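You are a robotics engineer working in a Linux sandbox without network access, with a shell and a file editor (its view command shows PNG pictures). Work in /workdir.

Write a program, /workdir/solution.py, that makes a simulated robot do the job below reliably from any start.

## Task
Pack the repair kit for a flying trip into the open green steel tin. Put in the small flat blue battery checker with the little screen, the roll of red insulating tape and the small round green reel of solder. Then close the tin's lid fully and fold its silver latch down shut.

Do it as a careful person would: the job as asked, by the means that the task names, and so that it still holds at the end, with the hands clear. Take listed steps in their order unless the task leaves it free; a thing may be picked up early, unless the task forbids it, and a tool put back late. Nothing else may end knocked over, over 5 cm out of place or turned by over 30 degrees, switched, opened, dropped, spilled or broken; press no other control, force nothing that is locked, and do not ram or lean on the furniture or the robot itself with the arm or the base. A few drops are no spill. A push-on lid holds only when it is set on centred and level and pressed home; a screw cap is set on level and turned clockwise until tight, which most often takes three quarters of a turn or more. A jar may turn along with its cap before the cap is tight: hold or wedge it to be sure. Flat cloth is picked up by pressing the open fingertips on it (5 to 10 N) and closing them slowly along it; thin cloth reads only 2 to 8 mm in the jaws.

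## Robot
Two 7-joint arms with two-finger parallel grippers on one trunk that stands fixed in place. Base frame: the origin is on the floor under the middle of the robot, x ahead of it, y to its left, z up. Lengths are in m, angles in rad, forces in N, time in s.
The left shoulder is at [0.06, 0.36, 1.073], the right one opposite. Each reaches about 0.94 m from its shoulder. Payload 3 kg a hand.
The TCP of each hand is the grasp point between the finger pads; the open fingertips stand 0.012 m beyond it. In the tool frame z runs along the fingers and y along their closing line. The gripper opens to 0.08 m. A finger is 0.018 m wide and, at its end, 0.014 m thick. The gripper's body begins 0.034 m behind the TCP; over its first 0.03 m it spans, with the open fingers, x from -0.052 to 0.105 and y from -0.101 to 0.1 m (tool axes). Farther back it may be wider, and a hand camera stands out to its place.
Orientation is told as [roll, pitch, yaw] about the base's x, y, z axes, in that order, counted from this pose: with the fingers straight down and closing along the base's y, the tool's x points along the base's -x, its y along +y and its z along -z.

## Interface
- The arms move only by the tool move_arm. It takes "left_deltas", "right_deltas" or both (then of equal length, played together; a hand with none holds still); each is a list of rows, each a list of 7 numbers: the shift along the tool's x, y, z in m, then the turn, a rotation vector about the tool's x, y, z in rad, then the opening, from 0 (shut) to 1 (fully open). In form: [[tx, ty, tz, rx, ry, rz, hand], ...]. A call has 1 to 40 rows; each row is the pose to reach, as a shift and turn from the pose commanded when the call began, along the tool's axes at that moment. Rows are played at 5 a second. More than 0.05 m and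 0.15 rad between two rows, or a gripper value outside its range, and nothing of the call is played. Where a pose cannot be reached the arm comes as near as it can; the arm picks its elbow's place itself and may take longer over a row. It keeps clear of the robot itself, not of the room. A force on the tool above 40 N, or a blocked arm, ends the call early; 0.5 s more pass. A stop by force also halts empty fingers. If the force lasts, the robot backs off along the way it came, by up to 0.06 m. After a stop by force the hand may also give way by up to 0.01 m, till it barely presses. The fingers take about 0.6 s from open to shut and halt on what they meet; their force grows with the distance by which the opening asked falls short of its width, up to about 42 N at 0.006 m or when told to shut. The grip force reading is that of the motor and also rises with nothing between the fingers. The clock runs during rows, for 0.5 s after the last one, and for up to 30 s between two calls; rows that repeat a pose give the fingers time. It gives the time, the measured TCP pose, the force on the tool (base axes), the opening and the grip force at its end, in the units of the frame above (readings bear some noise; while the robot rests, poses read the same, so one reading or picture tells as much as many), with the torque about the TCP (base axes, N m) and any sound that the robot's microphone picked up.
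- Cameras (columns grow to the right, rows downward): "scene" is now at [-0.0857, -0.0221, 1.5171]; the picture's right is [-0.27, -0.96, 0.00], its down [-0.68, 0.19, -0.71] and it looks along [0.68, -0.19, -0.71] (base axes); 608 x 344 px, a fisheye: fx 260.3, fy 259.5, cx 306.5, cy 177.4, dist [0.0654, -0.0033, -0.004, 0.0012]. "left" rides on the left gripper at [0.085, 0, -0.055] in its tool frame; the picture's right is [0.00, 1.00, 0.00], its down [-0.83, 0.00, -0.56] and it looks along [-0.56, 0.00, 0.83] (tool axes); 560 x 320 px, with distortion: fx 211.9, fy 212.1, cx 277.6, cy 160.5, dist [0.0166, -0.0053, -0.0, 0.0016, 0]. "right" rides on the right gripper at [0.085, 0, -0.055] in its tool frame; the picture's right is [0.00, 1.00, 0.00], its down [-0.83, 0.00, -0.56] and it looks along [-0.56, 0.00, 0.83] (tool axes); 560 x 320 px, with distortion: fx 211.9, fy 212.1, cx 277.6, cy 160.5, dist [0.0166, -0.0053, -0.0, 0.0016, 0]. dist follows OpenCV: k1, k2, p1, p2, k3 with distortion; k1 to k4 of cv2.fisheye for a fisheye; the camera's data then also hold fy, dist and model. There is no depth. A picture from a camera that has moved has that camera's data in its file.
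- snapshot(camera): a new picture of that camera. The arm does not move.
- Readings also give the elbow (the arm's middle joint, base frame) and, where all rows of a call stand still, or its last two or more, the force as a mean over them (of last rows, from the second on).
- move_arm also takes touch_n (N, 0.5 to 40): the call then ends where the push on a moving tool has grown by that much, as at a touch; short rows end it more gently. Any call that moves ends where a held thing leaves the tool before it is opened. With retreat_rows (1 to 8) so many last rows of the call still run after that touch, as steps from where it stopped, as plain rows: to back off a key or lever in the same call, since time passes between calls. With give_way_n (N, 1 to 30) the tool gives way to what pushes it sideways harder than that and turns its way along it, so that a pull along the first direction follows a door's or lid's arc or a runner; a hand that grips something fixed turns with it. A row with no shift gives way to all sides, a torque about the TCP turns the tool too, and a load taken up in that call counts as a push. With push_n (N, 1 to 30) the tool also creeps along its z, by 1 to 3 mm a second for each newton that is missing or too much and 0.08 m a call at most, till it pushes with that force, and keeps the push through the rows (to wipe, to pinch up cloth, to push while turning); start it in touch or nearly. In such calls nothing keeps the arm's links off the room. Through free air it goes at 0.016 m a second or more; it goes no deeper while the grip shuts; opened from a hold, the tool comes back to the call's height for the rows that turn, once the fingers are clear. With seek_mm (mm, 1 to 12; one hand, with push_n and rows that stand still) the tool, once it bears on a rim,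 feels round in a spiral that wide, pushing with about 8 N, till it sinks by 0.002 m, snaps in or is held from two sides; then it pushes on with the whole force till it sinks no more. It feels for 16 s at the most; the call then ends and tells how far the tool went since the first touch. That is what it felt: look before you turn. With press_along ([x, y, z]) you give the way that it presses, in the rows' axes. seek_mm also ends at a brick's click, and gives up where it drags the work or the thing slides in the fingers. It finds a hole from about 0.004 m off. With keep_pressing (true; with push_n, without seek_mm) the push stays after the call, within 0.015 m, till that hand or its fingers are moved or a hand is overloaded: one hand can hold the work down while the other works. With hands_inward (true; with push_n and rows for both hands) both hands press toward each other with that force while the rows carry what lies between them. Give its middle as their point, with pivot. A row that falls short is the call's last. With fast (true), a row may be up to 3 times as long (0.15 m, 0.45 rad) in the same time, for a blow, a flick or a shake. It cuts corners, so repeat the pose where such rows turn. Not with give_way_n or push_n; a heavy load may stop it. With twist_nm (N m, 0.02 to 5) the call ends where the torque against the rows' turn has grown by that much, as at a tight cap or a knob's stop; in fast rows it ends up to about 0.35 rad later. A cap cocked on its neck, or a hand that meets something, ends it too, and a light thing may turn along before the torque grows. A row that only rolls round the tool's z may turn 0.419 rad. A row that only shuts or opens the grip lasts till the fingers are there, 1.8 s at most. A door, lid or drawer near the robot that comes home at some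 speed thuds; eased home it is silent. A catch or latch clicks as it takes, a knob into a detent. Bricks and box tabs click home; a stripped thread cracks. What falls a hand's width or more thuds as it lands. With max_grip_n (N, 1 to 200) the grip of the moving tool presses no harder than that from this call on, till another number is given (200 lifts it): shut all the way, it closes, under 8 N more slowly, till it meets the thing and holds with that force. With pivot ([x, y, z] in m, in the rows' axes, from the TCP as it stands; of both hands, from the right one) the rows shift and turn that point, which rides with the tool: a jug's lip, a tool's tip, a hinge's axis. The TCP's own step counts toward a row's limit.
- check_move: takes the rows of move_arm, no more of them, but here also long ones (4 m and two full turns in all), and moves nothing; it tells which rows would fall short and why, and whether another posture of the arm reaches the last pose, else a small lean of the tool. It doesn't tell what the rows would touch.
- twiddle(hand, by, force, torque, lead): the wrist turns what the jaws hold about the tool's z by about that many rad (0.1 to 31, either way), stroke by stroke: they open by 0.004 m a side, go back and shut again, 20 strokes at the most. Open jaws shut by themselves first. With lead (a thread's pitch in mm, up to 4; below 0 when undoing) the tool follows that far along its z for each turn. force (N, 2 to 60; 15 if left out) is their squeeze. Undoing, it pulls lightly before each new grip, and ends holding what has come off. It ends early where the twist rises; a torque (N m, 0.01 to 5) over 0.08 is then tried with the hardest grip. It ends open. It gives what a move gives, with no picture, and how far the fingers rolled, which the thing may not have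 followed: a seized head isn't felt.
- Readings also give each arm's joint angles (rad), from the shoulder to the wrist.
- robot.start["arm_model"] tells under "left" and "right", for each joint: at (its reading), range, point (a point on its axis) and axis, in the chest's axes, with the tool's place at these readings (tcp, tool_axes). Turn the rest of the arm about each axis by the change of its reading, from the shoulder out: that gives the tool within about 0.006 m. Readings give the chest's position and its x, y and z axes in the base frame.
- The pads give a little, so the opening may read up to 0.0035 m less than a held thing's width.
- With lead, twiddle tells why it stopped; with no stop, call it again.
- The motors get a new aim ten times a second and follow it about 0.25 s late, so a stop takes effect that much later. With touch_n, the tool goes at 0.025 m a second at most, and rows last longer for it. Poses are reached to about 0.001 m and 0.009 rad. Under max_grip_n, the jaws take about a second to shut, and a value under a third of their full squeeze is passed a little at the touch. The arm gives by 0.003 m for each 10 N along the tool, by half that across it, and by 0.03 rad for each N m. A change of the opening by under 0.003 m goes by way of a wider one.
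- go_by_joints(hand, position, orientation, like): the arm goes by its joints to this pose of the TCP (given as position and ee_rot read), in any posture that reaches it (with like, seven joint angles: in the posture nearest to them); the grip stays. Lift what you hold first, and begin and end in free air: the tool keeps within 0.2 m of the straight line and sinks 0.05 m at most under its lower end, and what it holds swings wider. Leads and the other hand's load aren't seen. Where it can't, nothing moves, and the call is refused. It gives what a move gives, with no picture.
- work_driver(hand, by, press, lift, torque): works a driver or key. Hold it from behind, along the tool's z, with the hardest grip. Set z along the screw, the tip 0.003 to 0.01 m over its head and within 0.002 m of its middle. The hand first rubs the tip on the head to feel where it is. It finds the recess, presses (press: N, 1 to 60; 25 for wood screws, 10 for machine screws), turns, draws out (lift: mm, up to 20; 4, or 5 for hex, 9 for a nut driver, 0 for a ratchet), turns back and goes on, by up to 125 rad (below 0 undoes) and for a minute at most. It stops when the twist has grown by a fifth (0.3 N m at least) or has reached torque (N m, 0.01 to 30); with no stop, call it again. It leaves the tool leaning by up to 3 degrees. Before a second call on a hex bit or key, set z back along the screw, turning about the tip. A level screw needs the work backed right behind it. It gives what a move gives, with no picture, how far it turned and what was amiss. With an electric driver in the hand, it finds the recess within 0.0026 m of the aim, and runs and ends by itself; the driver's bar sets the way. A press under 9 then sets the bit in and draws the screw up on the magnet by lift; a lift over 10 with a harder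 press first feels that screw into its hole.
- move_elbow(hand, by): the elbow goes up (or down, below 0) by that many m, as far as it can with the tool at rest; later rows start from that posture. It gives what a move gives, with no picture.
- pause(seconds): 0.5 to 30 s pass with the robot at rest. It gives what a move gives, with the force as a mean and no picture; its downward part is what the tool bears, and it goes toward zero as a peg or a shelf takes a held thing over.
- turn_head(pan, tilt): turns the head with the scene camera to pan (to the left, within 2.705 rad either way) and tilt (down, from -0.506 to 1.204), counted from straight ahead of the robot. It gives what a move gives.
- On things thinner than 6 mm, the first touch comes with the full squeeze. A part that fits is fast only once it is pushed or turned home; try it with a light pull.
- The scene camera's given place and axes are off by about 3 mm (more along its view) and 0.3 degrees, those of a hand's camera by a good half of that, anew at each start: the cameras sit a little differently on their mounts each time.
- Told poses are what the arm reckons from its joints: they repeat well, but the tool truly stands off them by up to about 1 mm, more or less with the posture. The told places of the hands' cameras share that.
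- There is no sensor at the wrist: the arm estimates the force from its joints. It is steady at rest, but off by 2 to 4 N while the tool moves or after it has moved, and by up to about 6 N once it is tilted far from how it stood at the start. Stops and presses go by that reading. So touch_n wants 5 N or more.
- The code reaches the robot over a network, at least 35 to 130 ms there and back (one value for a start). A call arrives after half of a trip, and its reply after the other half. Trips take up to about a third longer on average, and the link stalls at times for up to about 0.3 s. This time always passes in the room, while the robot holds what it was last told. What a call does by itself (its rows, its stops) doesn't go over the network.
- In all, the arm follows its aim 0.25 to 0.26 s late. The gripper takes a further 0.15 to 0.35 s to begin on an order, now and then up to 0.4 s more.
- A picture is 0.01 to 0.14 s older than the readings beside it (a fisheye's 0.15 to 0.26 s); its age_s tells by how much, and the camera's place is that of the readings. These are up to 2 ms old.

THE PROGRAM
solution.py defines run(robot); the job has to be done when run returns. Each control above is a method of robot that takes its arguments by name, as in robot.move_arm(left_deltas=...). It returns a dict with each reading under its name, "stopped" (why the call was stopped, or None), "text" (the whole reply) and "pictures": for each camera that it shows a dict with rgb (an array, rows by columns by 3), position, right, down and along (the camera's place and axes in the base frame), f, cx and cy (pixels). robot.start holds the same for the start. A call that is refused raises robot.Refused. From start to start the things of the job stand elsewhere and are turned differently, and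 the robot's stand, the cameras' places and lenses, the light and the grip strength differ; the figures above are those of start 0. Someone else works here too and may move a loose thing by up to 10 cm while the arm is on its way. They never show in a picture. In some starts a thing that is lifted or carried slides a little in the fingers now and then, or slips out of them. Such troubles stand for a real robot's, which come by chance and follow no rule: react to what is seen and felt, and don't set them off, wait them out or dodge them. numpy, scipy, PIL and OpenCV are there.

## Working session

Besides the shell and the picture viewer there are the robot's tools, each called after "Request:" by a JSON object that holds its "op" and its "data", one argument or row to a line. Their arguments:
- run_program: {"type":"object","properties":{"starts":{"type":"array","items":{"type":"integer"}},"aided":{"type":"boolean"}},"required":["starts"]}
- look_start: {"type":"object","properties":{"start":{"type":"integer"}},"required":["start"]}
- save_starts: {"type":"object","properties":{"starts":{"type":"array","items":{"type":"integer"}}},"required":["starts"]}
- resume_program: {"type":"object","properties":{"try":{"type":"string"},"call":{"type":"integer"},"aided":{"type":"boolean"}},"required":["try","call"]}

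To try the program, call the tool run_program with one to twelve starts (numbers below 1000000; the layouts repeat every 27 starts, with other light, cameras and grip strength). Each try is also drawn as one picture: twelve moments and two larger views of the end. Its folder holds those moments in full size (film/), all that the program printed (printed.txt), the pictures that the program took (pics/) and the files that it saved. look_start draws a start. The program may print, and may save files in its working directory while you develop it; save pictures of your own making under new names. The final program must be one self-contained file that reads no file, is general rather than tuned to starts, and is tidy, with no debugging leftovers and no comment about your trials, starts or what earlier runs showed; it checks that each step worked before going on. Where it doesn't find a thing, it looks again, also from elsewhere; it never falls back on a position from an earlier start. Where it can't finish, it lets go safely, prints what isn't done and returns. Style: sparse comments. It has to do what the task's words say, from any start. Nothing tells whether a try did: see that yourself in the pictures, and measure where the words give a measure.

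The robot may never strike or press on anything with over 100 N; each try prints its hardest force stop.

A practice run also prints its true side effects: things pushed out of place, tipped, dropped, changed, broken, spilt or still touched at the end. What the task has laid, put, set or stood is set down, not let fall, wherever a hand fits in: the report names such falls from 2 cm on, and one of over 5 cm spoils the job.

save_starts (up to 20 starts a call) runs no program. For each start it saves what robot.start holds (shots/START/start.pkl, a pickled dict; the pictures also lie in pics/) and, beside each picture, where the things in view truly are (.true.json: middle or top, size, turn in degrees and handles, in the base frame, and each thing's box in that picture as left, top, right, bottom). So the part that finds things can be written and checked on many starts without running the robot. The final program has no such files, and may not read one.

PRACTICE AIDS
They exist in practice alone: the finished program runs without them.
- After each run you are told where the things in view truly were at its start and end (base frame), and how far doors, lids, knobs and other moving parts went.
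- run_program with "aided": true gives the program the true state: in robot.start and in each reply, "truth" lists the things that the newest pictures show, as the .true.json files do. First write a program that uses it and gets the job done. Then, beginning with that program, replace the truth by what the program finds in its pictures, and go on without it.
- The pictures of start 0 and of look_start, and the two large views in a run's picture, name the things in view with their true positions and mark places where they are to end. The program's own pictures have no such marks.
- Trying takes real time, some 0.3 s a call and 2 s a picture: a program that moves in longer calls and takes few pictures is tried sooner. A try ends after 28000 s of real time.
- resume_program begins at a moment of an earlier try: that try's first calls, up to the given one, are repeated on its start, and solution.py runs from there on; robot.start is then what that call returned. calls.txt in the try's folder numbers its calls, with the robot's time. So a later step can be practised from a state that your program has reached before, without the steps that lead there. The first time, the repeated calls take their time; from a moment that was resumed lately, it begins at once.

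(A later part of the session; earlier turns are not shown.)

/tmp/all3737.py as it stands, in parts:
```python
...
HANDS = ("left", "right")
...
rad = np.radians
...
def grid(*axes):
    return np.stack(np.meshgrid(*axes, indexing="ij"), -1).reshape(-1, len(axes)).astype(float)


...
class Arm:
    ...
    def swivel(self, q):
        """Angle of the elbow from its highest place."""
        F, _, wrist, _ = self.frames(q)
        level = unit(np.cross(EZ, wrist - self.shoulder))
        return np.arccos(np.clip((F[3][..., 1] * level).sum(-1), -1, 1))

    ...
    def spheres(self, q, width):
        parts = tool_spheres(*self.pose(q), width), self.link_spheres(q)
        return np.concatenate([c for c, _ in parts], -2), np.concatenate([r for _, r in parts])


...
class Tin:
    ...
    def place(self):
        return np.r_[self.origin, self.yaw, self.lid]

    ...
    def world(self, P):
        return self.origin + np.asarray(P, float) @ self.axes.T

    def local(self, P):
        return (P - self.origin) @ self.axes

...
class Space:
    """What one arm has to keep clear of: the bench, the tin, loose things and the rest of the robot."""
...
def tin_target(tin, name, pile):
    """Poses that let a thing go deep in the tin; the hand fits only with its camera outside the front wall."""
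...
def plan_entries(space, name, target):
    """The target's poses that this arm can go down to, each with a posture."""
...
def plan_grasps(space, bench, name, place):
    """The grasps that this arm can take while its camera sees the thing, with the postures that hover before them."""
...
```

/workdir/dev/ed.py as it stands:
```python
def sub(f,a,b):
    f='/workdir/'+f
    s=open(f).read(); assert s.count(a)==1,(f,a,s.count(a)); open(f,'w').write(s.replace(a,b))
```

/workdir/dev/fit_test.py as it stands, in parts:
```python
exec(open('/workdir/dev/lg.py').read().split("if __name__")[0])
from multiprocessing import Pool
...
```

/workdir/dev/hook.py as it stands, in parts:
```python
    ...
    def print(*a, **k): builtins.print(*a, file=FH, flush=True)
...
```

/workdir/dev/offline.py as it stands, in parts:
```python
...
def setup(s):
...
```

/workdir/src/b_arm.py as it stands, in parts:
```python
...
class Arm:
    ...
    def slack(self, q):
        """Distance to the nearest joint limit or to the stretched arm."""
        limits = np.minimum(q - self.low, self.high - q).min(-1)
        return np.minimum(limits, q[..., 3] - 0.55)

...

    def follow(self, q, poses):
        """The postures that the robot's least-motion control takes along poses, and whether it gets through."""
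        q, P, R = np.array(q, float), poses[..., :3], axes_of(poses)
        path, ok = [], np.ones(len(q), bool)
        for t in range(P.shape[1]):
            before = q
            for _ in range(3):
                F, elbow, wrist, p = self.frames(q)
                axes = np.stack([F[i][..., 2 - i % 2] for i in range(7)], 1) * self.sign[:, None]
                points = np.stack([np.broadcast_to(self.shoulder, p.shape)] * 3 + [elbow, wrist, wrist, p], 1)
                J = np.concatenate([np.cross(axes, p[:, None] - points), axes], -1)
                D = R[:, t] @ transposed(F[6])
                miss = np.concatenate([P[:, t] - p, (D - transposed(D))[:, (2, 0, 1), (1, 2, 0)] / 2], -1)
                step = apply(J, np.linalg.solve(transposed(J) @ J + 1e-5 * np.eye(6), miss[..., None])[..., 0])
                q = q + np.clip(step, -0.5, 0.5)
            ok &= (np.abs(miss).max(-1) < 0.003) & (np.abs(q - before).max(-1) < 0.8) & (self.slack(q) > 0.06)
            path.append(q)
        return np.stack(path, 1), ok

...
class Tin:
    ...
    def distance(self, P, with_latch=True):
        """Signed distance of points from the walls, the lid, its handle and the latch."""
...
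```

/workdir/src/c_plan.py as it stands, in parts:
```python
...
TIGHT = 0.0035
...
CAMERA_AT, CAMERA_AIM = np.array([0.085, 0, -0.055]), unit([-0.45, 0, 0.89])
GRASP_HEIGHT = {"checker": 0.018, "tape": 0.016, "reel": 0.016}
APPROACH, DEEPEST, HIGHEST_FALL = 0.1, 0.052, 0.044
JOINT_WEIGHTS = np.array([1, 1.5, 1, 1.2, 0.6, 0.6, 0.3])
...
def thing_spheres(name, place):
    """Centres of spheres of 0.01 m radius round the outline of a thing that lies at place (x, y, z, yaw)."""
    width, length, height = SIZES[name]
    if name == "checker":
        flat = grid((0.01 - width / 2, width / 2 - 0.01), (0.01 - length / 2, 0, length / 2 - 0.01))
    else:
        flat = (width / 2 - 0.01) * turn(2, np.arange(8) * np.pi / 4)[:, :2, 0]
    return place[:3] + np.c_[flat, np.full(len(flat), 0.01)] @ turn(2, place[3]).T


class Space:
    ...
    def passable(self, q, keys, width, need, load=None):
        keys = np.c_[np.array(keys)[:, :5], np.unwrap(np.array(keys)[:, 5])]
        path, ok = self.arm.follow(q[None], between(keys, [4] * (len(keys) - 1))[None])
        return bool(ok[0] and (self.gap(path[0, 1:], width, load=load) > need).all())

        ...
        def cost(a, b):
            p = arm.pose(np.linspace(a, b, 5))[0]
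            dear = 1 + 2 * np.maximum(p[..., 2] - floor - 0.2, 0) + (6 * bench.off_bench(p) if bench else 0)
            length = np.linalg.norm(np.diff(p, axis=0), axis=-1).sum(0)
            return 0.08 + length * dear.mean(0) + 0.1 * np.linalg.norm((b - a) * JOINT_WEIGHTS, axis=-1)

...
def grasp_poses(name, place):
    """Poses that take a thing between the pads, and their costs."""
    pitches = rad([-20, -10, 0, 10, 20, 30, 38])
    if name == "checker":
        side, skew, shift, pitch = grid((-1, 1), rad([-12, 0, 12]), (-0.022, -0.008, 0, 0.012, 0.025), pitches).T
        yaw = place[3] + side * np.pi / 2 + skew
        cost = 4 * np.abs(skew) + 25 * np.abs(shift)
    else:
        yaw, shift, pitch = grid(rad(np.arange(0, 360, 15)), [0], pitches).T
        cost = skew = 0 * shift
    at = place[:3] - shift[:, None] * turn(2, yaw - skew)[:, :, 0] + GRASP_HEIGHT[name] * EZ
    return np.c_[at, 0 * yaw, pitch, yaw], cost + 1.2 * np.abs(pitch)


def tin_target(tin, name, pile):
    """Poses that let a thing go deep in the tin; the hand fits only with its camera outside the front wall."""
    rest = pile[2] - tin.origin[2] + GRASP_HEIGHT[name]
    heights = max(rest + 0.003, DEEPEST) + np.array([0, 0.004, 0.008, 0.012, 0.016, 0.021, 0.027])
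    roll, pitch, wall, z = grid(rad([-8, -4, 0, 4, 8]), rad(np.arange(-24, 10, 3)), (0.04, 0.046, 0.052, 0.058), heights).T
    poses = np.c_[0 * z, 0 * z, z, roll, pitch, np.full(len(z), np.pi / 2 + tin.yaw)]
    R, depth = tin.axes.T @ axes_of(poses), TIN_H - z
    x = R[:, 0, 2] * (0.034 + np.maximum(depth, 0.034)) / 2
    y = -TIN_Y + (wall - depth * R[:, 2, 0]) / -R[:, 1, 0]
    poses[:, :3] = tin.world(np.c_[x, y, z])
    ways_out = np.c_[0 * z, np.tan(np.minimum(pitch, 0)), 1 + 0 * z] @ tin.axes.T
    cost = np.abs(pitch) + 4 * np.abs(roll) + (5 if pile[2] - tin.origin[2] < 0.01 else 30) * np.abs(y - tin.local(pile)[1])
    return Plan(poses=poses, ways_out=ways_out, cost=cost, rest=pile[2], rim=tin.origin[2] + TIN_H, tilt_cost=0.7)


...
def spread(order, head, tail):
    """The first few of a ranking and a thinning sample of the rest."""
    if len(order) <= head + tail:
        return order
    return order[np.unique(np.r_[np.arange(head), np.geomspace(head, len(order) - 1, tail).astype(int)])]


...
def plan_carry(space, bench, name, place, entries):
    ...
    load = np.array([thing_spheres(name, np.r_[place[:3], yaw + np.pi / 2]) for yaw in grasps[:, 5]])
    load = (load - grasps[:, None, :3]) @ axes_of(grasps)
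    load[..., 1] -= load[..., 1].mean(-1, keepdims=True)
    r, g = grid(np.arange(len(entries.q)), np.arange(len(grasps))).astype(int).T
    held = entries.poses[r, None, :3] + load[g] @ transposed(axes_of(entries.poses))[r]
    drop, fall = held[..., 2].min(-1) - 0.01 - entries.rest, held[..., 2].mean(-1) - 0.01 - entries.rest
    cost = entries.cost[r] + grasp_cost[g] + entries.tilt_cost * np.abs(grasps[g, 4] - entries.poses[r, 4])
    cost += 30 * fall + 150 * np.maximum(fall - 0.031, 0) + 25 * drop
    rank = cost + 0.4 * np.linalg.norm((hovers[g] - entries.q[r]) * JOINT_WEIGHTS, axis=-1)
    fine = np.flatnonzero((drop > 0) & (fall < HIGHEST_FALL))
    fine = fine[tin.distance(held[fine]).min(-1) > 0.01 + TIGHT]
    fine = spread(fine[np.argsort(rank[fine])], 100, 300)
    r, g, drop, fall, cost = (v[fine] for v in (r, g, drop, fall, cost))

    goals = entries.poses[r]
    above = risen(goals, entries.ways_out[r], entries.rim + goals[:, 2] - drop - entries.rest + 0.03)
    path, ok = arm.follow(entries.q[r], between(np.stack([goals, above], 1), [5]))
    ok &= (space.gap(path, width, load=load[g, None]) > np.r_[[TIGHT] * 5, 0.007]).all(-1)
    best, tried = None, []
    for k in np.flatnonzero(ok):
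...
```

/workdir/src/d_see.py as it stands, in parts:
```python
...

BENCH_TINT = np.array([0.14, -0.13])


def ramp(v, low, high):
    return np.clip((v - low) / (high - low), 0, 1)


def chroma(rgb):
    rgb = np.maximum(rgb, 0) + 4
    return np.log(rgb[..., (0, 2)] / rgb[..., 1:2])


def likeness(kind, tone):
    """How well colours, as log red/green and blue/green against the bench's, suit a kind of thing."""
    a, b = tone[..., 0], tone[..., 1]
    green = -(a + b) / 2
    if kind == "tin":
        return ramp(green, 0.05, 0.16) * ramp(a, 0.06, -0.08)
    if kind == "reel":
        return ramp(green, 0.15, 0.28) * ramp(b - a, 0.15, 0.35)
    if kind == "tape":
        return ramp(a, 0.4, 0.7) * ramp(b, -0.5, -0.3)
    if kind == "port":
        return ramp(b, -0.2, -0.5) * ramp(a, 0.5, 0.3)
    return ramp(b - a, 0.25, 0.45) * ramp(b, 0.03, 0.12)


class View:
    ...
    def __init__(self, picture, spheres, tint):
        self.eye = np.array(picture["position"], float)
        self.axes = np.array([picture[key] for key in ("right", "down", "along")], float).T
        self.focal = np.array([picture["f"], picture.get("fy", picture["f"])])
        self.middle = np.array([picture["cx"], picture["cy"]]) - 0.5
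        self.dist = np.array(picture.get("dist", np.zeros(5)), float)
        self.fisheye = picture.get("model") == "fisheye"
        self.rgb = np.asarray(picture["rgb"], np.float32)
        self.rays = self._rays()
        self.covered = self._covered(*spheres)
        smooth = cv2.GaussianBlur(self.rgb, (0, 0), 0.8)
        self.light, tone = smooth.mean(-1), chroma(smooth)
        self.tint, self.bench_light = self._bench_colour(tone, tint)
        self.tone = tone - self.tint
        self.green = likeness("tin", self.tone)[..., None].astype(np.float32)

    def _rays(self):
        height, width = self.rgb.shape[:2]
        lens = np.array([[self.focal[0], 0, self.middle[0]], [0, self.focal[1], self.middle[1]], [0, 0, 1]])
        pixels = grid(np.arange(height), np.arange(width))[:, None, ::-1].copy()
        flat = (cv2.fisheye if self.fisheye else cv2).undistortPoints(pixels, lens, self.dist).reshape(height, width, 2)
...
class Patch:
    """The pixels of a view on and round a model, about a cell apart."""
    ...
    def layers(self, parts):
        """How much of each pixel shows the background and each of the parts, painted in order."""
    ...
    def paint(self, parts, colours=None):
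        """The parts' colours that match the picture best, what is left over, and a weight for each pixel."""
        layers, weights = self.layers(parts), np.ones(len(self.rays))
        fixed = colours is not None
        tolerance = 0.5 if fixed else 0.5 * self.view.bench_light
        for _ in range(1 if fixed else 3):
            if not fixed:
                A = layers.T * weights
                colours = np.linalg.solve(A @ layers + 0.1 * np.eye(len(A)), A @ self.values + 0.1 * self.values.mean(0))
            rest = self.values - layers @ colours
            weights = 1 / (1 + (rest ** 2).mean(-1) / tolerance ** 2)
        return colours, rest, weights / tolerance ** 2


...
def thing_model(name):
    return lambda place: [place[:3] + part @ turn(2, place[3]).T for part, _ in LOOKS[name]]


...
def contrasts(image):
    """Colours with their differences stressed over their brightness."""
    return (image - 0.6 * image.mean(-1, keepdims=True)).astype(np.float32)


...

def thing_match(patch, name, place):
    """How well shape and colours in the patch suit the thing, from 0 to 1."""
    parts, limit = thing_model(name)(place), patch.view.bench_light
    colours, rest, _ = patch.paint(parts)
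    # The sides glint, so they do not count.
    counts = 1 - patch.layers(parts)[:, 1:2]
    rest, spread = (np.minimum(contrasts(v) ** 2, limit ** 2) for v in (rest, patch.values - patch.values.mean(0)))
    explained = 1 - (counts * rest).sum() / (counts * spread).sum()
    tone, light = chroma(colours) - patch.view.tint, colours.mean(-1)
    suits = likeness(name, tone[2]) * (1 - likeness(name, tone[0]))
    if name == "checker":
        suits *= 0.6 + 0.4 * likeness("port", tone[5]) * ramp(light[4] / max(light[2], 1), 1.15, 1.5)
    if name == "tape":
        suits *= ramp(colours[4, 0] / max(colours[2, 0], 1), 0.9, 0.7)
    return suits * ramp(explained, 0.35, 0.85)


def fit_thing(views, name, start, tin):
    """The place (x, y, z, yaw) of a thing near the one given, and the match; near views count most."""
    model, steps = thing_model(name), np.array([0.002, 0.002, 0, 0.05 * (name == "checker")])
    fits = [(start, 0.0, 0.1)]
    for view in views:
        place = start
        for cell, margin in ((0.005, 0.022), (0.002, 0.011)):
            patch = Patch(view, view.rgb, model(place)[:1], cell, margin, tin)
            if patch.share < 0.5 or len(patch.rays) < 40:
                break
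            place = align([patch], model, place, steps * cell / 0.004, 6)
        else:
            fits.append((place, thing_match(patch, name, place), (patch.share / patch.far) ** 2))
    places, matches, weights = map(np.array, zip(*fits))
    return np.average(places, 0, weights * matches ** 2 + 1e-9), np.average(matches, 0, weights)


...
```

View /tmp/s.png

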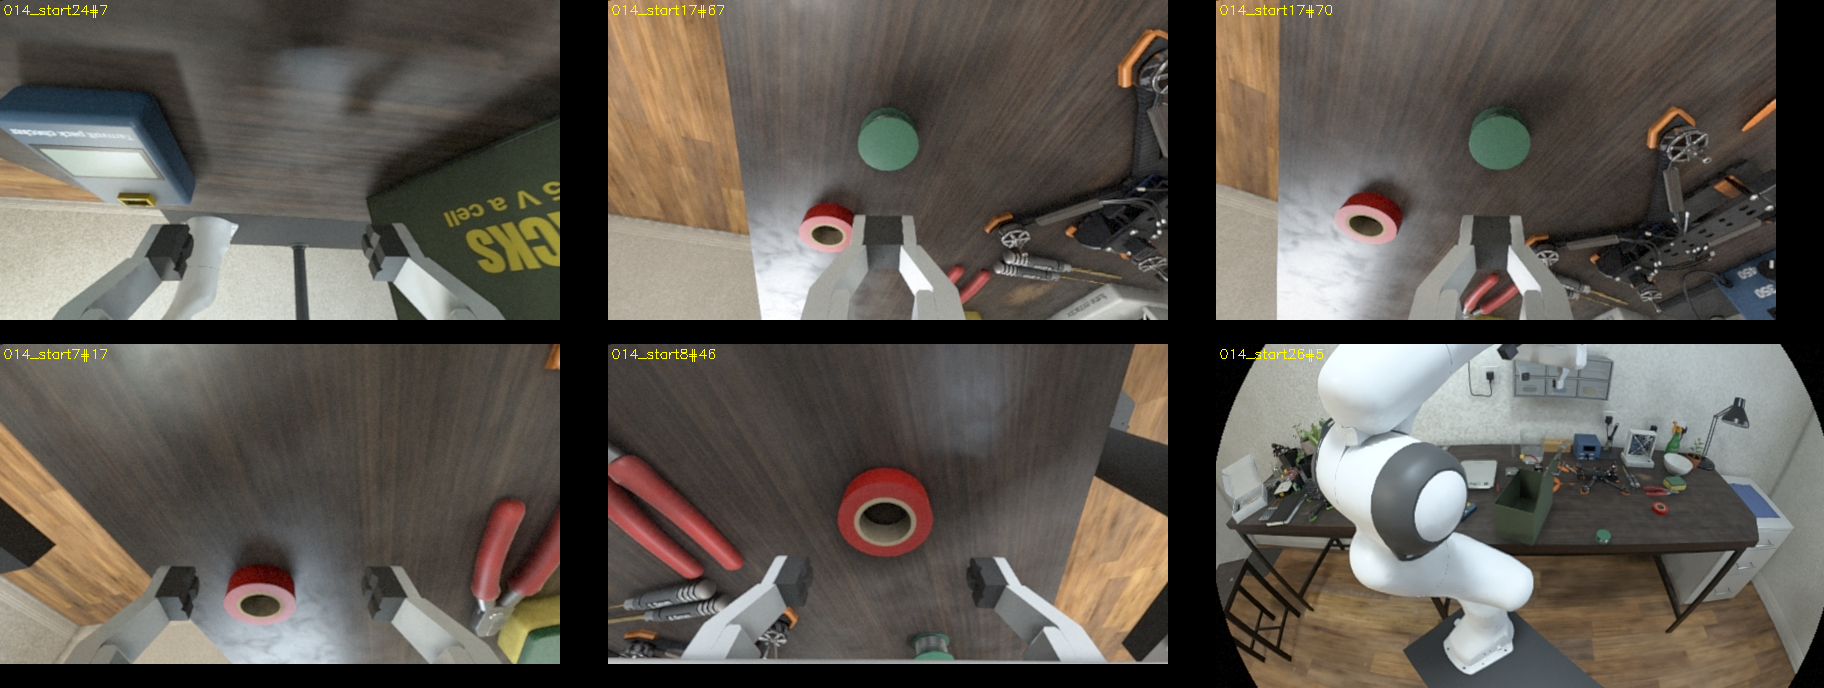

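```bash
cd /workdir && cp -r src /tmp/src_v14 && cat > /tmp/e.py <<'E'
import sys; sys.path.insert(0,'/workdir/dev')
from ed import sub
S='src/d_see.py'
sub(S,'''        return ramp(a, 0.4, 0.7) * ramp(b, -0.5, -0.3)''','''        return ramp(a, 0.2, 0.45) * ramp(b + 0.2 * a, -0.22, -0.07)''')
sub(S,'''        self.green = likeness("tin", self.tone)[..., None].astype(np.float32)
''','''        self.green = likeness("tin", self.tone)[..., None].astype(np.float32)

    def marked(self, name):
        """The picture's colours, with their likeness to the thing's as a fourth channel."""
        return np.dstack([self.rgb * BENCH_LEVEL / self.bench_light, likeness(name, self.tone)]).astype(np.float32)
''')
sub(S,'''BENCH_TINT = np.array([0.14, -0.13])
''','''BENCH_TINT, BENCH_LEVEL = np.array([0.14, -0.13]), 0.25
''')
sub(S,'''        tolerance = 0.5 if fixed else 0.5 * self.view.bench_light
        for _ in range(1 if fixed else 3):''','''        for _ in range(1 if fixed else 2):''')
sub(S,'''            weights = 1 / (1 + (rest ** 2).mean(-1) / tolerance ** 2)
        return colours, rest, weights / tolerance ** 2''','''            weights = 1 / (1 + 4 * (rest ** 2).sum(-1))
        return colours, rest, 4 * weights''')
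s=open('/workdir/'+S).read()
i,j=s.index('def thing_match'),s.index('def fit_thing')
s=s[:i]+'''def thing_match(patch, name, place):
    """How well shape and colours in the patch suit the thing, from 0 to 1."""
    parts, view = thing_model(name)(place), patch.view
    colours, rest, _ = patch.paint(parts)
    # The sides glint, so they do not count.
    counts = 1 - patch.layers(parts)[:, 1]
    rest, whole = (counts @ np.c_[np.minimum(contrasts(v[:, :3]) ** 2, BENCH_LEVEL ** 2).sum(-1), v[:, 3] ** 2]
                   for v in (rest, patch.values - patch.values.mean(0)))
    by_picture, by_colour = 1 - rest / (whole + 1e-6)
    rgb = colours[:, :3] * view.bench_light / BENCH_LEVEL
    tone, light = chroma(rgb) - view.tint, rgb.mean(-1)
    suits = likeness(name, tone[2]) * (1 - likeness(name, tone[0]))
    if name == "checker":
        suits *= 0.6 + 0.4 * likeness("port", tone[5]) * ramp(light[4] / max(light[2], 1), 1.15, 1.5)
    if name == "tape":
        suits *= ramp(rgb[4, 0] / max(rgb[2, 0], 1), 0.9, 0.7)
    # From near, the outline of the colour is enough, whatever lies behind it.
    return suits * max(ramp(by_picture, 0.35, 0.85), 0.85 * ramp(by_colour, 0.5, 0.85) * ramp(patch.far, 0.34, 0.26))


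'''+s[j:]
open('/workdir/'+S,'w').write(s)
sub(S,'''        place = start
        for cell, margin in ((0.005, 0.022), (0.002, 0.011)):
            patch = Patch(view, view.rgb, model''','''        place, image = start, view.marked(name)
        for cell, margin in ((0.005, 0.022), (0.002, 0.011)):
            patch = Patch(view, image, model''')
P='src/c_plan.py'
sub(P,'(0.01 - length / 2, 0, length / 2 - 0.01))','np.linspace(0.01 - length / 2, length / 2 - 0.01, 5))')
sub(P,'"reel": 0.016}','"reel": 0.02}')
sub(P,'''    fine = fine[tin.distance(held[fine]).min(-1) > 0.01 + TIGHT]
    fine = spread(fine[np.argsort(rank[fine])], 100, 300)''','''    room = tin.distance(held[fine]).min(-1) - 0.01
    cost[fine] += 100 * np.maximum(0.014 - room, 0)
    fine = fine[room > TIGHT]
    rank = cost[fine] + 0.4 * np.linalg.norm((hovers[g[fine]] - entries.q[r[fine]]) * JOINT_WEIGHTS, axis=-1)
    fine = spread(fine[np.argsort(rank)], 100, 300)''')
sub(P,'''    rank = cost + 0.4 * np.linalg.norm((hovers[g] - entries.q[r]) * JOINT_WEIGHTS, axis=-1)
''','')
sub(P,'''(len(keys) - 1))[None])
''','''(len(keys) - 1))[None], 0.02)
''')
sub('src/b_arm.py','def follow(self, q, poses):','def follow(self, q, poses, margin=0.06):')
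sub('src/b_arm.py','''            ok &= (np.abs(miss).max(-1) < 0.003) & (np.abs(q - before).max(-1) < 0.8) & (self.slack(q) > 0.06)
''','''            ok &= (np.abs(miss).max(-1) < 0.003) & (np.abs(q - before).max(-1) < 0.8)
            ok &= (self.slack(q) > margin) & (q[:, 3] > 0.53 + 3 * margin)
''')
E
python3 /tmp/e.py && (OMP_NUM_THREADS=1 OPENBLAS_NUM_THREADS=1 python3 dev/fit_test.py | sed 's/np.float64//g'); export OMP_NUM_THREADS=1 OPENBLAS_NUM_THREADS=1; python3 dev/offline.py $(seq 0 2 26) > /tmp/o0.txt & python3 dev/offline.py $(seq 1 2 26) > /tmp/o1.txt; wait; cat /tmp/o0.txt /tmp/o1.txt
```

```text
checker near 41 m pct 2/10/50 [0.69 0.85 0.92] err 50/90/98 [1.5 3.  3.7] yaw [0.2 0.6] false [0.17]
     low [('014s24#7', (0.06))] hi []
checker mid 112 m pct 2/10/50 [0.74 0.83 0.94] err 50/90/98 [2.8 7.3 9. ] yaw [0.5 2.4] false [0.28 0.28 0.26 0.2  0.19]
     low [('s35l', (0.2)), ('s27r', (0.53))] hi []
checker scene 64 m pct 2/10/50 [0.56 0.78 0.89] err 50/90/98 [ 7.3 10.7 17.3] yaw [0.7 3.4] false [0.25 0.24 0.21 0.21 0.21]
     low [('s3s', (0.53)), ('014s3#0', (0.53))] hi []
tape near 46 m pct 2/10/50 [0.1  0.86 1.  ] err 50/90/98 [1.9 3.6 4.6] yaw [0. 0.] false [0.43 0.08 0.05]
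     low [('014s17#67', (0.09)), ('014s7#17', (0.1))] hi [('014s22#19', (0.43))]
tape mid 125 m pct 2/10/50 [0.89 0.92 0.95] err 50/90/98 [2.6 5.5 7.6] yaw [0. 0.] false [0.5  0.3  0.19 0.17 0.15]
     low [('014s17#70', (0.0))] hi [('014s2#18', (0.5)), ('014s4#61', (0.3))]
tape scene 65 m pct 2/10/50 [0.56 0.89 0.9 ] err 50/90/98 [ 6.7 12.4 14.9] yaw [0. 0.] false [0.21 0.18 0.17 0.17 0.16]
     low [('014s12#0', (0.5)), ('s12s', (0.5))] hi []
reel near 50 m pct 2/10/50 [0.84 0.89 1.  ] err 50/90/98 [1.7 3.4 4. ] yaw [0. 0.] false []
     low [('014s4#47', (0.5))] hi []
reel mid 134 m pct 2/10/50 [0.65 0.85 0.95] err 50/90/98 [2.8 5.  6.9] yaw [0. 0.] false [0.5  0.41 0.41 0.34 0.3 ]
     low [('014s8#46', (0.0)), ('014s24#17', (0.22)), ('014s26#12', (0.57))] hi [('s26l', (0.5)), ('s19r', (0.41)), ('s28r', (0.41)), ('014s22#27', (0.34))]
reel scene 65 m pct 2/10/50 [0.39 0.51 0.75] err 50/90/98 [ 6.3 12.9 14.7] yaw [0. 0.] false [0.1  0.08 0.07 0.05 0.05]
     low [('s9s', (0.0)), ('014s16#5', (0.36)), ('s16s', (0.46)), ('014s16#0', (0.46)), ('014s12#0', (0.5)), ('s12s', (0.5)), ('s27s', (0.51))] hi []
135.00024461746216
start 0 yaw 6
   checker  left c=4.5 fall=20/5 g_p=-20 rel=[0. 6.] hops=4 zmax=1.28 xmin=0.63 3.3s
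   tape     right c=1.9 fall=16/15 g_p=0 rel=[ 0. -3.] hops=1 zmax=1.08 xmin=0.64 3.0s
   reel     right c=1.3 fall=3/2 g_p=0 rel=[ 0. -3.] hops=1 zmax=1.09 xmin=0.66 2.2s
start 2 yaw 11
   checker  left c=5.3 fall=29/27 g_p=0 rel=[0. 3.] hops=2 zmax=1.30 xmin=0.63 3.5s
   tape     right c=2.3 fall=16/14 g_p=0 rel=[ 0. -6.] hops=2 zmax=1.09 xmin=0.56 3.8s
   reel     right c=1.2 fall=3/1 g_p=0 rel=[ 0. -9.] hops=2 zmax=1.09 xmin=0.59 4.1s
start 4 yaw -77
   checker  left c=3.7 fall=26/21 g_p=0 rel=[0. 9.] hops=2 zmax=1.19 xmin=0.62 4.0s
   tape     right c=1.9 fall=16/16 g_p=0 rel=[0. 0.] hops=2 zmax=1.09 xmin=0.66 3.6s
   reel     right c=1.1 fall=3/3 g_p=0 rel=[0. 0.] hops=2 zmax=1.13 xmin=0.66 5.6s
start 6 yaw -113
   checker  left c=3.2 fall=26/21 g_p=0 rel=[0. 9.] hops=2 zmax=1.11 xmin=0.64 5.5s
   tape     right c=2.3 fall=16/16 g_p=0 rel=[0. 0.] hops=3 zmax=1.22 xmin=0.64 3.7s
   reel     right c=1.6 fall=3/3 g_p=0 rel=[0. 0.] hops=3 zmax=1.13 xmin=0.61 3.9s
start 8 yaw -34
   checker  left c=6.0 fall=39/34 g_p=0 rel=[-8. -3.] hops=3 zmax=1.28 xmin=0.67 (no better relay) 19.3s
   tape     right c=1.9 fall=16/16 g_p=0 rel=[0. 0.] hops=2 zmax=1.09 xmin=0.73 2.5s
   reel     right c=0.9 fall=3/3 g_p=0 rel=[0. 0.] hops=2 zmax=1.08 xmin=0.73 2.4s
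start 10 yaw -12
   checker  right c=4.1 fall=26/21 g_p=0 rel=[0. 9.] hops=3 zmax=1.30 xmin=0.59 6.0s
   tape     right c=1.6 fall=16/16 g_p=0 rel=[0. 0.] hops=2 zmax=1.08 xmin=0.61 3.9s
   reel     right c=1.1 fall=3/3 g_p=0 rel=[0. 0.] hops=2 zmax=1.09 xmin=0.60 5.2s
start 12 yaw -135
   checker  left c=3.0 fall=26/21 g_p=0 rel=[0. 9.] hops=2 zmax=1.09 xmin=0.59 6.3s
   tape     right c=2.8 fall=16/16 g_p=0 rel=[0. 0.] hops=2 zmax=1.30 xmin=0.61 5.3s
   reel     right c=1.8 fall=3/3 g_p=0 rel=[0. 0.] hops=2 zmax=1.28 xmin=0.61 4.8s
start 14 yaw -66
   checker  left c=4.0 fall=26/21 g_p=0 rel=[0. 9.] hops=3 zmax=1.25 xmin=0.63 6.4s
   tape     right c=1.9 fall=16/16 g_p=0 rel=[0. 0.] hops=2 zmax=1.09 xmin=0.65 4.0s
   reel     right c=1.1 fall=3/3 g_p=0 rel=[0. 0.] hops=2 zmax=1.10 xmin=0.65 4.1s
start 16 yaw -164
   checker  left c=5.1 fall=22/9 g_p=-20 rel=[4. 0.] hops=2 zmax=1.10 xmin=0.61 3.3s
   tape     right c=2.9 fall=16/16 g_p=0 rel=[0. 0.] hops=3 zmax=1.30 xmin=0.66 2.7s
   reel     right c=3.3 fall=9/1 g_p=38 rel=[0. 0.] hops=3 zmax=1.24 xmin=0.61 2.9s
start 18 yaw -19
   checker  left c=5.2 fall=30/19 g_p=-20 rel=[0. 0.] hops=3 zmax=1.30 xmin=0.65 3.3s
   tape     right c=2.1 fall=16/15 g_p=0 rel=[ 0. -3.] hops=2 zmax=1.08 xmin=0.72 2.9s
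   reel     right c=1.0 fall=3/2 g_p=0 rel=[ 0. -3.] hops=2 zmax=1.09 xmin=0.72 3.9s
start 20 yaw 128
   checker  none -> drag left 0.2 [ 0.  0. 60.] [ 0.69  0.39  0.9  -3.09] 7.4s
   checker  none 12.8s
   tape     left c=6.8 fall=28/27 g_p=-20 rel=[  4. -18.] hops=5 zmax=1.30 xmin=0.61 1.6s
   reel     none -> drag right 0.2 [  0.   0. 150.] [ 0.69 -0.36  0.9  -0.47] 2.2s
   reel     none 2.9s
start 22 yaw 13
   checker  right c=6.2 fall=31/11 g_p=38 rel=[0. 3.] hops=3 zmax=1.31 xmin=0.61 2.9s
   tape     right c=1.9 fall=16/15 g_p=0 rel=[ 0. -3.] hops=2 zmax=1.09 xmin=0.62 2.8s
   reel     right c=1.3 fall=3/3 g_p=0 rel=[0. 0.] hops=2 zmax=1.09 xmin=0.59 3.0s
start 24 yaw 155
   checker  left c=3.6 fall=22/10 g_p=-20 rel=[0. 0.] hops=2 zmax=1.11 xmin=0.71 2.6s
   tape     left c=4.2 fall=16/11 g_p=-20 rel=[ 0. -6.] hops=3 zmax=1.37 xmin=0.62 1.9s
   reel     none -> relay  right c=3.0 fall=2/2 g_p=-20 rel=[  0. -20.] hops=2 zmax=1.33 xmin=0.63 [0.63 0.23 0.9  2.71] 7.9s
   reel     left c=1.4 fall=3/1 g_p=0 rel=[ 0. -9.] hops=2 zmax=1.11 xmin=0.63 9.1s
start 26 yaw -156
   checker  left c=3.8 fall=23/14 g_p=-10 rel=[0. 6.] hops=2 zmax=1.11 xmin=0.28 3.5s
   tape     left c=3.4 fall=16/16 g_p=0 rel=[0. 0.] hops=2 zmax=1.24 xmin=0.38 3.4s
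   reel     left c=2.5 fall=3/3 g_p=0 rel=[0. 0.] hops=3 zmax=1.28 xmin=0.38 3.5s
start 1 yaw -94
   checker  right c=3.0 fall=22/11 g_p=-10 rel=[0. 9.] hops=2 zmax=1.11 xmin=0.59 5.5s
   tape     right c=1.9 fall=16/16 g_p=0 rel=[0. 0.] hops=2 zmax=1.09 xmin=0.57 3.6s
   reel     right c=1.0 fall=3/3 g_p=0 rel=[0. 0.] hops=2 zmax=1.08 xmin=0.58 8.8s
start 3 yaw 1
   checker  left c=5.7 fall=20/5 g_p=-20 rel=[0. 6.] hops=4 zmax=1.29 xmin=0.69 1.9s
   tape     left c=1.7 fall=16/16 g_p=0 rel=[0. 0.] hops=2 zmax=1.09 xmin=0.61 4.8s
   reel     left c=1.0 fall=3/3 g_p=0 rel=[0. 0.] hops=2 zmax=1.09 xmin=0.72 6.7s
start 5 yaw -69
   checker  left c=3.5 fall=30/30 g_p=0 rel=[0. 0.] hops=3 zmax=1.13 xmin=0.67 5.4s
   tape     right c=2.2 fall=16/15 g_p=0 rel=[ 0. -3.] hops=2 zmax=1.08 xmin=0.72 2.8s
   reel     right c=1.3 fall=3/1 g_p=-10 rel=[ 0. -3.] hops=2 zmax=1.09 xmin=0.73 3.1s
start 7 yaw -173
   checker  left c=3.2 fall=26/21 g_p=0 rel=[0. 9.] hops=2 zmax=1.10 xmin=0.67 3.2s
   tape     right c=3.0 fall=16/14 g_p=0 rel=[0. 6.] hops=2 zmax=1.29 xmin=0.67 3.0s
   reel     right c=2.4 fall=3/2 g_p=0 rel=[0. 6.] hops=3 zmax=1.29 xmin=0.61 4.0s
start 9 yaw -8
   checker  left c=4.3 fall=20/5 g_p=-20 rel=[0. 6.] hops=4 zmax=1.29 xmin=0.71 2.6s
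   tape     right c=2.2 fall=16/10 g_p=10 rel=[ 0. -6.] hops=1 zmax=1.09 xmin=0.62 3.2s
   reel     right c=1.0 fall=3/1 g_p=0 rel=[ 0. -9.] hops=2 zmax=1.09 xmin=0.71 3.4s
start 11 yaw -111
   checker  left c=4.5 fall=22/10 g_p=-20 rel=[0. 0.] hops=2 zmax=1.11 xmin=0.55 7.2s
   tape     right c=2.0 fall=16/16 g_p=0 rel=[0. 0.] hops=2 zmax=1.17 xmin=0.57 4.2s
   reel     right c=1.6 fall=3/3 g_p=0 rel=[0. 0.] hops=3 zmax=1.23 xmin=0.62 3.2s
start 13 yaw -139
   checker  left c=3.1 fall=22/11 g_p=-10 rel=[0. 9.] hops=2 zmax=1.11 xmin=0.70 4.4s
   tape     right c=2.7 fall=16/16 g_p=0 rel=[0. 0.] hops=3 zmax=1.22 xmin=0.68 4.3s
   reel     right c=1.8 fall=3/3 g_p=0 rel=[0. 0.] hops=3 zmax=1.23 xmin=0.69 3.4s
start 15 yaw -74
   checker  left c=4.1 fall=30/30 g_p=10 rel=[0. 9.] hops=3 zmax=1.12 xmin=0.60 3.6s
   tape     right c=1.7 fall=16/16 g_p=0 rel=[0. 0.] hops=2 zmax=1.09 xmin=0.64 2.9s
   reel     right c=1.2 fall=3/3 g_p=0 rel=[0. 0.] hops=2 zmax=1.08 xmin=0.64 3.2s
start 17 yaw 87
   checker  none -> relay  left c=8.6 fall=2/2 g_p=-20 rel=[ -0. -20.] hops=1 zmax=1.08 xmin=0.66 [0.75 0.31 0.9  0.73] 6.1s
   checker  left c=7.9 fall=42/14 g_p=38 rel=[  0. -18.] hops=2 zmax=1.14 xmin=0.67 7.9s
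   tape     none -> relay  right c=3.7 fall=2/2 g_p=0 rel=[0. 0.] hops=1 zmax=1.08 xmin=0.67 [ 0.67 -0.13  0.9   1.52] 5.8s
   tape     left c=3.4 fall=28/22 g_p=0 rel=[  0. -18.] hops=2 zmax=1.11 xmin=0.67 7.2s
   reel     left c=2.6 fall=3/3 g_p=-20 rel=[  0. -18.] hops=2 zmax=1.16 xmin=0.67 3.2s
start 19 yaw 25
   checker  right c=6.5 fall=35/17 g_p=30 rel=[ 0. -3.] hops=3 zmax=1.28 xmin=0.58 4.8s
   tape     right c=2.3 fall=16/15 g_p=0 rel=[ 0. -3.] hops=2 zmax=1.08 xmin=0.64 3.2s
   reel     right c=1.2 fall=3/1 g_p=0 rel=[ 0. -9.] hops=2 zmax=1.09 xmin=0.64 4.1s
start 21 yaw -69
   checker  left c=3.6 fall=29/27 g_p=0 rel=[0. 3.] hops=3 zmax=1.16 xmin=0.66 4.3s
   tape     right c=1.8 fall=16/16 g_p=0 rel=[0. 0.] hops=2 zmax=1.09 xmin=0.71 2.7s
   reel     right c=1.1 fall=3/3 g_p=0 rel=[0. 0.] hops=2 zmax=1.10 xmin=0.70 4.0s
start 23 yaw 12
   checker  left c=5.1 fall=23/14 g_p=-10 rel=[0. 6.] hops=3 zmax=1.32 xmin=0.72 4.0s
   tape     right c=1.9 fall=16/14 g_p=0 rel=[ 0. -6.] hops=2 zmax=1.09 xmin=0.72 4.0s
   reel     right c=1.2 fall=3/2 g_p=0 rel=[ 0. -6.] hops=1 zmax=1.09 xmin=0.72 1.8s
start 25 yaw -137
   checker  left c=3.3 fall=28/23 g_p=0 rel=[0. 9.] hops=2 zmax=1.10 xmin=0.69 3.9s
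   tape     right c=2.7 fall=16/16 g_p=0 rel=[0. 0.] hops=2 zmax=1.26 xmin=0.60 4.1s
   reel     right c=2.7 fall=3/1 g_p=-10 rel=[0. 0.] hops=3 zmax=1.27 xmin=0.67 4.3s
```

```bash
cd /workdir && cat > /tmp/t.py <<'E'
import sys; sys.path.insert(0,'dev')
from offline import *
np.set_printoptions(suppress=True,linewidth=200,precision=3)
for s in (20,17,8):
    arms,tin,things,park,B=setup(s); print(s,tin.place(),things)
    for n,support in (('checker',.004),('reel',.044)):
        th=dict(things); place=th.pop(n); target=tin_target(tin,n,tin.world([0,-.014,support]))
        sp=[Space(arms[h],tin,th,arms[o].spheres(park[o],0.08)) for h,o in zip(HANDS,HANDS[::-1])]
        for x in sp:
            en=plan_entries(x,n,target)
            print(' ',n,x.arm.side,len(en.q),'grasps',len(plan_grasps(x,B,n,place)[0]))
            for k in np.argsort(en.poses[:,2])[:4]: print('     ',tin.local(en.poses[k,:3]),np.degrees(en.poses[k,3:5]),en.q[k],round(np.degrees(x.arm.swivel(en.q[k]))))
E
python3 /tmp/t.py; python3 -c "
import cv2,numpy as np
ims=[cv2.resize(cv2.imread(f'/workdir/shots/{s}/pics/000_scene.png'),None,fx=1.4,fy=1.4) for s in (20,17,8,19)]
cv2.imwrite('/tmp/s.png',np.vstack([np.hstack(ims[:2]),np.hstack(ims[2:])]))"
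```

```text
20 [0.701 0.017 0.9   2.234 1.71 ] {'checker': array([ 0.734,  0.376,  0.9  , -3.089]), 'tape': array([ 0.675, -0.242,  0.9  , -1.239]), 'reel': array([ 0.738, -0.341,  0.9  , -0.471])}
  checker left 39 grasps 500
      [-0.004 -0.001  0.068] [  4. -18.] [-0.299  1.276  1.397  1.196 -0.915  1.469 -1.628] 72
      [-0.003 -0.003  0.073] [  4. -18.] [-0.298  1.279  1.411  1.185 -0.923  1.485 -1.628] 73
      [-0.007  0.002  0.073] [  8. -21.] [-0.303  1.123  1.208  1.27  -0.639  1.293 -1.708] 58
      [-0.007 -0.003  0.073] [  8. -18.] [-0.341  1.239  1.367  1.268 -0.869  1.36  -1.628] 69
  checker right 0 grasps 0
  reel left 145 grasps 0
      [-0.003 -0.002  0.071] [  4. -18.] [-0.298  1.278  1.405  1.19  -0.92   1.479 -1.628] 72
      [-0.003 -0.006  0.071] [  4. -15.] [-0.3    1.506  1.709  1.186 -1.299  1.653 -1.548] 94
      [-0.003 -0.003  0.075] [  4. -18.] [-0.297  1.281  1.416  1.181 -0.927  1.491 -1.628] 73
      [-0.003 -0.003  0.075] [  4. -18.] [-0.254  1.118  1.193  1.201 -0.682  1.386 -1.708] 58
  reel right 0 grasps 452
17 [0.629 0.113 0.9   1.518 1.71 ] {'checker': array([0.624, 0.367, 0.9  , 1.641]), 'tape': array([ 0.764, -0.322,  0.9  ,  1.571]), 'reel': array([ 0.772, -0.113,  0.9  , -1.868])}
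  checker left 132 grasps 467
      [ 0.    -0.001  0.068] [  0. -18.] [ 1.075  0.705 -0.906  1.565  0.586  1.479 -3.148] 31
      [-0.004 -0.006  0.068] [  4. -15.] [ 1.049  0.643 -0.853  1.622  0.599  1.382 -3.148] 27
      [-0.004 -0.001  0.068] [  4. -18.] [ 1.033  0.666 -0.854  1.586  0.609  1.454 -3.148] 28
      [-0.004 -0.006  0.068] [  4. -15.] [ 1.174  0.762 -1.053  1.607  0.75   1.461 -3.228] 38
  checker right 0 grasps 0
  reel left 149 grasps 28
      [-0.    -0.001  0.067] [  0. -18.] [ 1.075  0.704 -0.905  1.568  0.586  1.476 -3.148] 31
      [-0.004 -0.005  0.067] [  4. -15.] [ 1.049  0.643 -0.851  1.624  0.598  1.38  -3.148] 27
      [-0.004 -0.005  0.067] [  4. -15.] [ 1.174  0.762 -1.051  1.609  0.749  1.458 -3.228] 38
      [ 0.    -0.006  0.071] [  0. -15.] [ 1.099  0.688 -0.92   1.595  0.583  1.418 -3.148] 31
  reel right 0 grasps 395
8 [ 0.74  -0.049  0.9   -0.593  1.71 ] {'checker': array([0.793, 0.369, 0.9  , 1.518]), 'tape': array([ 0.764, -0.428,  0.9  , -3.107]), 'reel': array([ 0.763, -0.211,  0.9  ,  1.78 ])}
  checker left 148 grasps 409
      [ 0.008 -0.013  0.06 ] [-8.  0.] [ 0.623  0.879 -0.111  1.056  0.103  1.071  1.492] 5
      [ 0.008 -0.019  0.06 ] [-8.  0.] [ 0.511  0.877  0.09   1.058 -0.074  1.069  1.572] 4
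      [ 0.008 -0.007  0.06 ] [-8.  0.] [ 0.601  0.88  -0.088  1.054  0.084  1.072  1.492] 4
      [ 0.008 -0.015  0.06 ] [-8. -3.] [ 0.561  0.875  0.014  1.06  -0.068  1.067  1.572] 1
  checker right 149 grasps 0
      [ 0.    -0.025  0.052] [0. 0.] [ 0.457  0.673 -0.06   1.394  0.043  1.076 -0.588] 2
      [ 0.    -0.025  0.052] [0. 0.] [ 0.617  0.691 -0.276  1.391  0.197  1.087 -0.668] 10
      [ 0.    -0.023  0.052] [0. 3.] [ 0.345  0.712  0.104  1.321 -0.104  1.159 -0.508] 4
      [ 0.    -0.025  0.052] [0. 0.] [ 0.139  0.706  0.37   1.388 -0.267  1.097 -0.428] 14
  reel left 149 grasps 0
      [ 0.007 -0.013  0.067] [-8.  0.] [ 0.624  0.871 -0.113  1.052  0.103  1.083  1.492] 5
      [ 0.007 -0.015  0.067] [-8. -3.] [ 0.562  0.867  0.015  1.057 -0.068  1.078  1.572] 1
      [ 0.007 -0.013  0.067] [-8.  0.] [ 0.757  0.897 -0.343  1.046  0.305  1.103  1.412] 15
      [ 0.007 -0.013  0.067] [-8.  0.] [ 0.356  0.897  0.345  1.046 -0.295  1.101  1.652] 15
  reel right 149 grasps 153
      [ 0.    -0.013  0.067] [0. 0.] [ 0.484  0.698 -0.088  1.314  0.062  1.133 -0.588] 3
      [ 0.    -0.013  0.067] [0. 0.] [ 0.642  0.72  -0.313  1.31   0.225  1.146 -0.668] 12
      [ 0.    -0.013  0.067] [0. 0.] [ 0.165  0.728  0.363  1.308 -0.262  1.152 -0.428] 14
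      [-0.    -0.015  0.067] [ 0. -3.] [ 0.429  0.657 -0.022  1.39   0.048  1.051 -0.588] 1
```

View /tmp/s.png

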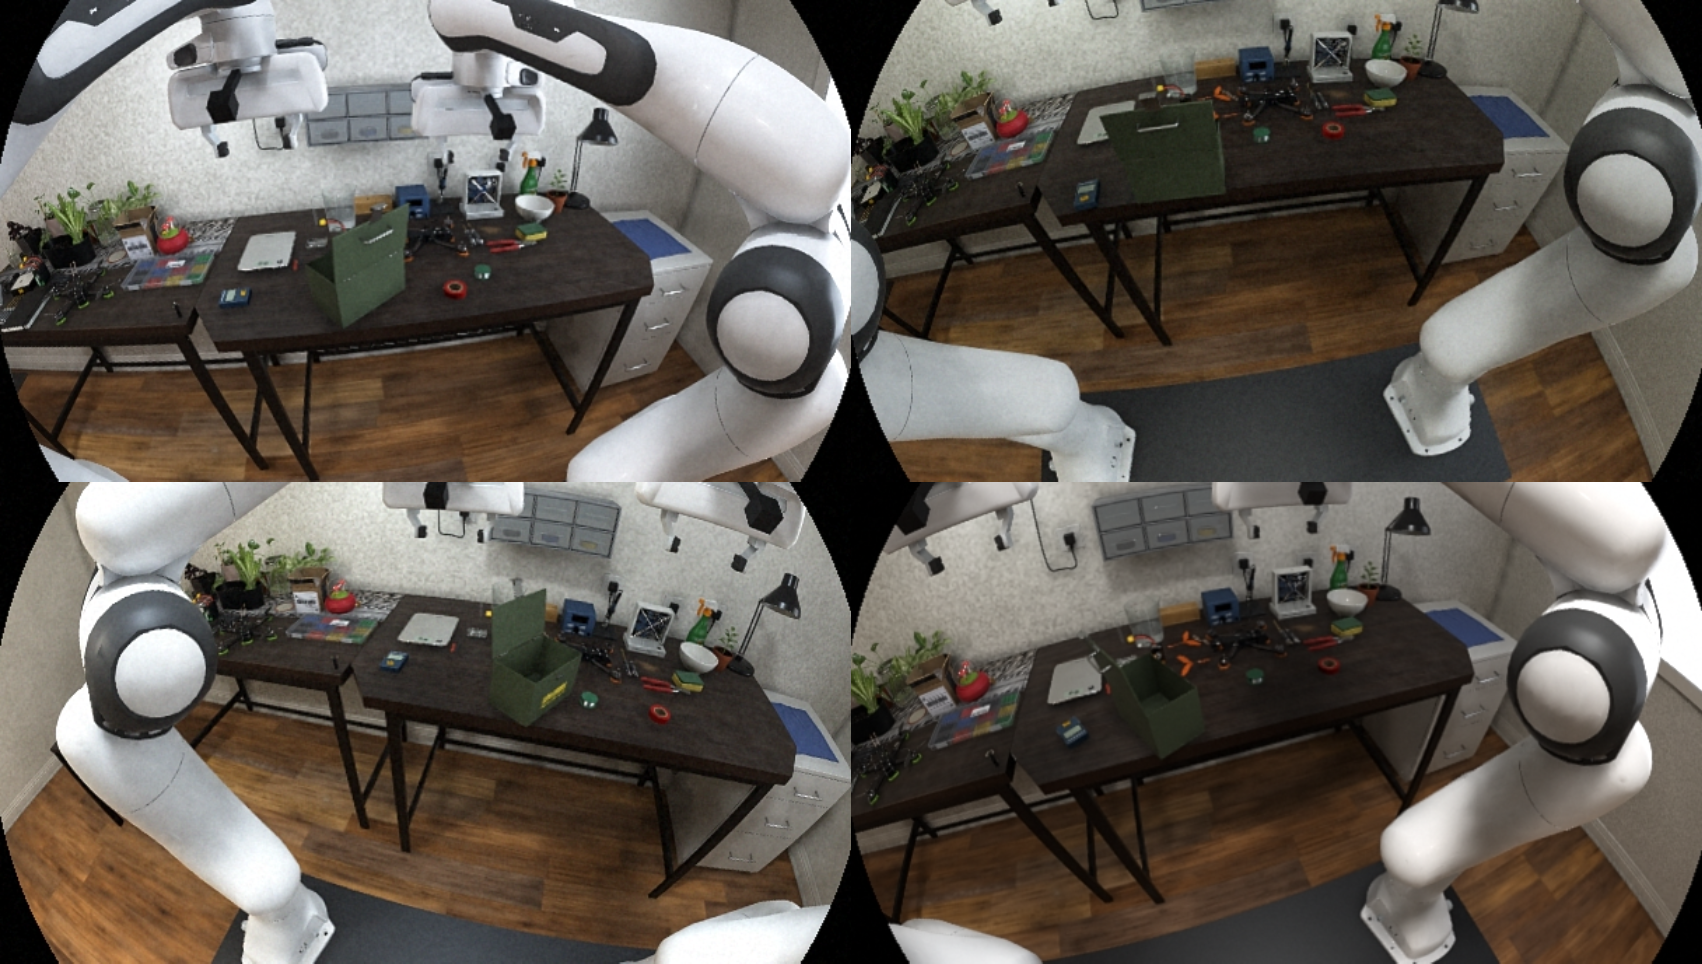

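```bash
cd /workdir && cat > /tmp/e.py <<'E'
import sys; sys.path.insert(0,'/workdir/dev')
from ed import sub
P='src/c_plan.py'
sub(P,'''    roll, pitch, wall, z = grid(rad([-8, -4, 0, 4, 8]), rad(np.arange(-24, 10, 3)), (0.04, 0.046, 0.052, 0.058), heights).T
''','''    options = grid(rad([-8, -4, 0, 4, 8]), rad(np.arange(-24, 10, 3)), (0.04, 0.046, 0.052, 0.058), heights, (0, 1))
    roll, pitch, wall, z, slant = options[options[:, 1] < 1 - 1.1 * options[:, 4]].T
''')
sub(P,'np.tan(np.minimum(pitch, 0))','slant * np.tan(pitch)')
sub(P,'(-0.022, -0.008, 0, 0.012, 0.025)','(-0.03, -0.022, -0.008, 0, 0.012, 0.025)')
E
python3 /tmp/e.py; export OMP_NUM_THREADS=1 OPENBLAS_NUM_THREADS=1; python3 dev/offline.py 17 8 > /tmp/o0.txt & python3 dev/offline.py 20 19 > /tmp/o1.txt; wait; cat /tmp/o0.txt /tmp/o1.txt
```

```text
start 17 yaw 87
   checker  left c=4.5 fall=26/1 g_p=30 rel=[  0. -18.] hops=2 zmax=1.14 xmin=0.63 5.9s
   tape     none -> relay  right c=3.7 fall=2/2 g_p=0 rel=[0. 0.] hops=1 zmax=1.08 xmin=0.67 [ 0.67 -0.13  0.9   1.52] 7.9s
   tape     left c=3.4 fall=28/22 g_p=0 rel=[  0. -18.] hops=2 zmax=1.11 xmin=0.67 10.1s
   reel     left c=2.6 fall=3/3 g_p=-20 rel=[  0. -18.] hops=2 zmax=1.16 xmin=0.63 4.7s
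start 8 yaw -34
   checker  left c=6.2 fall=38/35 g_p=0 rel=[-8.  0.] hops=3 zmax=1.27 xmin=0.66 (no better relay) 24.1s
   tape     right c=1.9 fall=16/16 g_p=0 rel=[0. 0.] hops=2 zmax=1.09 xmin=0.73 3.1s
   reel     right c=0.9 fall=3/3 g_p=0 rel=[0. 0.] hops=2 zmax=1.08 xmin=0.73 3.6s
start 20 yaw 128
   checker  left c=5.4 fall=31/3 g_p=30 rel=[  4. -21.] hops=2 zmax=1.13 xmin=0.70 3.0s
   tape     left c=5.9 fall=33/33 g_p=-20 rel=[  0. -21.] hops=4 zmax=1.30 xmin=0.63 1.9s
   reel     none -> drag right 0.2 [  0.   0. 150.] [ 0.69 -0.36  0.9  -0.47] 4.0s
   reel     none 4.7s
start 19 yaw 25
   checker  left c=4.7 fall=29/5 g_p=30 rel=[  0. -15.] hops=2 zmax=1.20 xmin=0.63 6.0s
   tape     right c=2.4 fall=16/15 g_p=0 rel=[ 0. -3.] hops=2 zmax=1.08 xmin=0.64 5.5s
   reel     right c=1.2 fall=3/1 g_p=0 rel=[ 0. -9.] hops=2 zmax=1.09 xmin=0.64 6.2s
```

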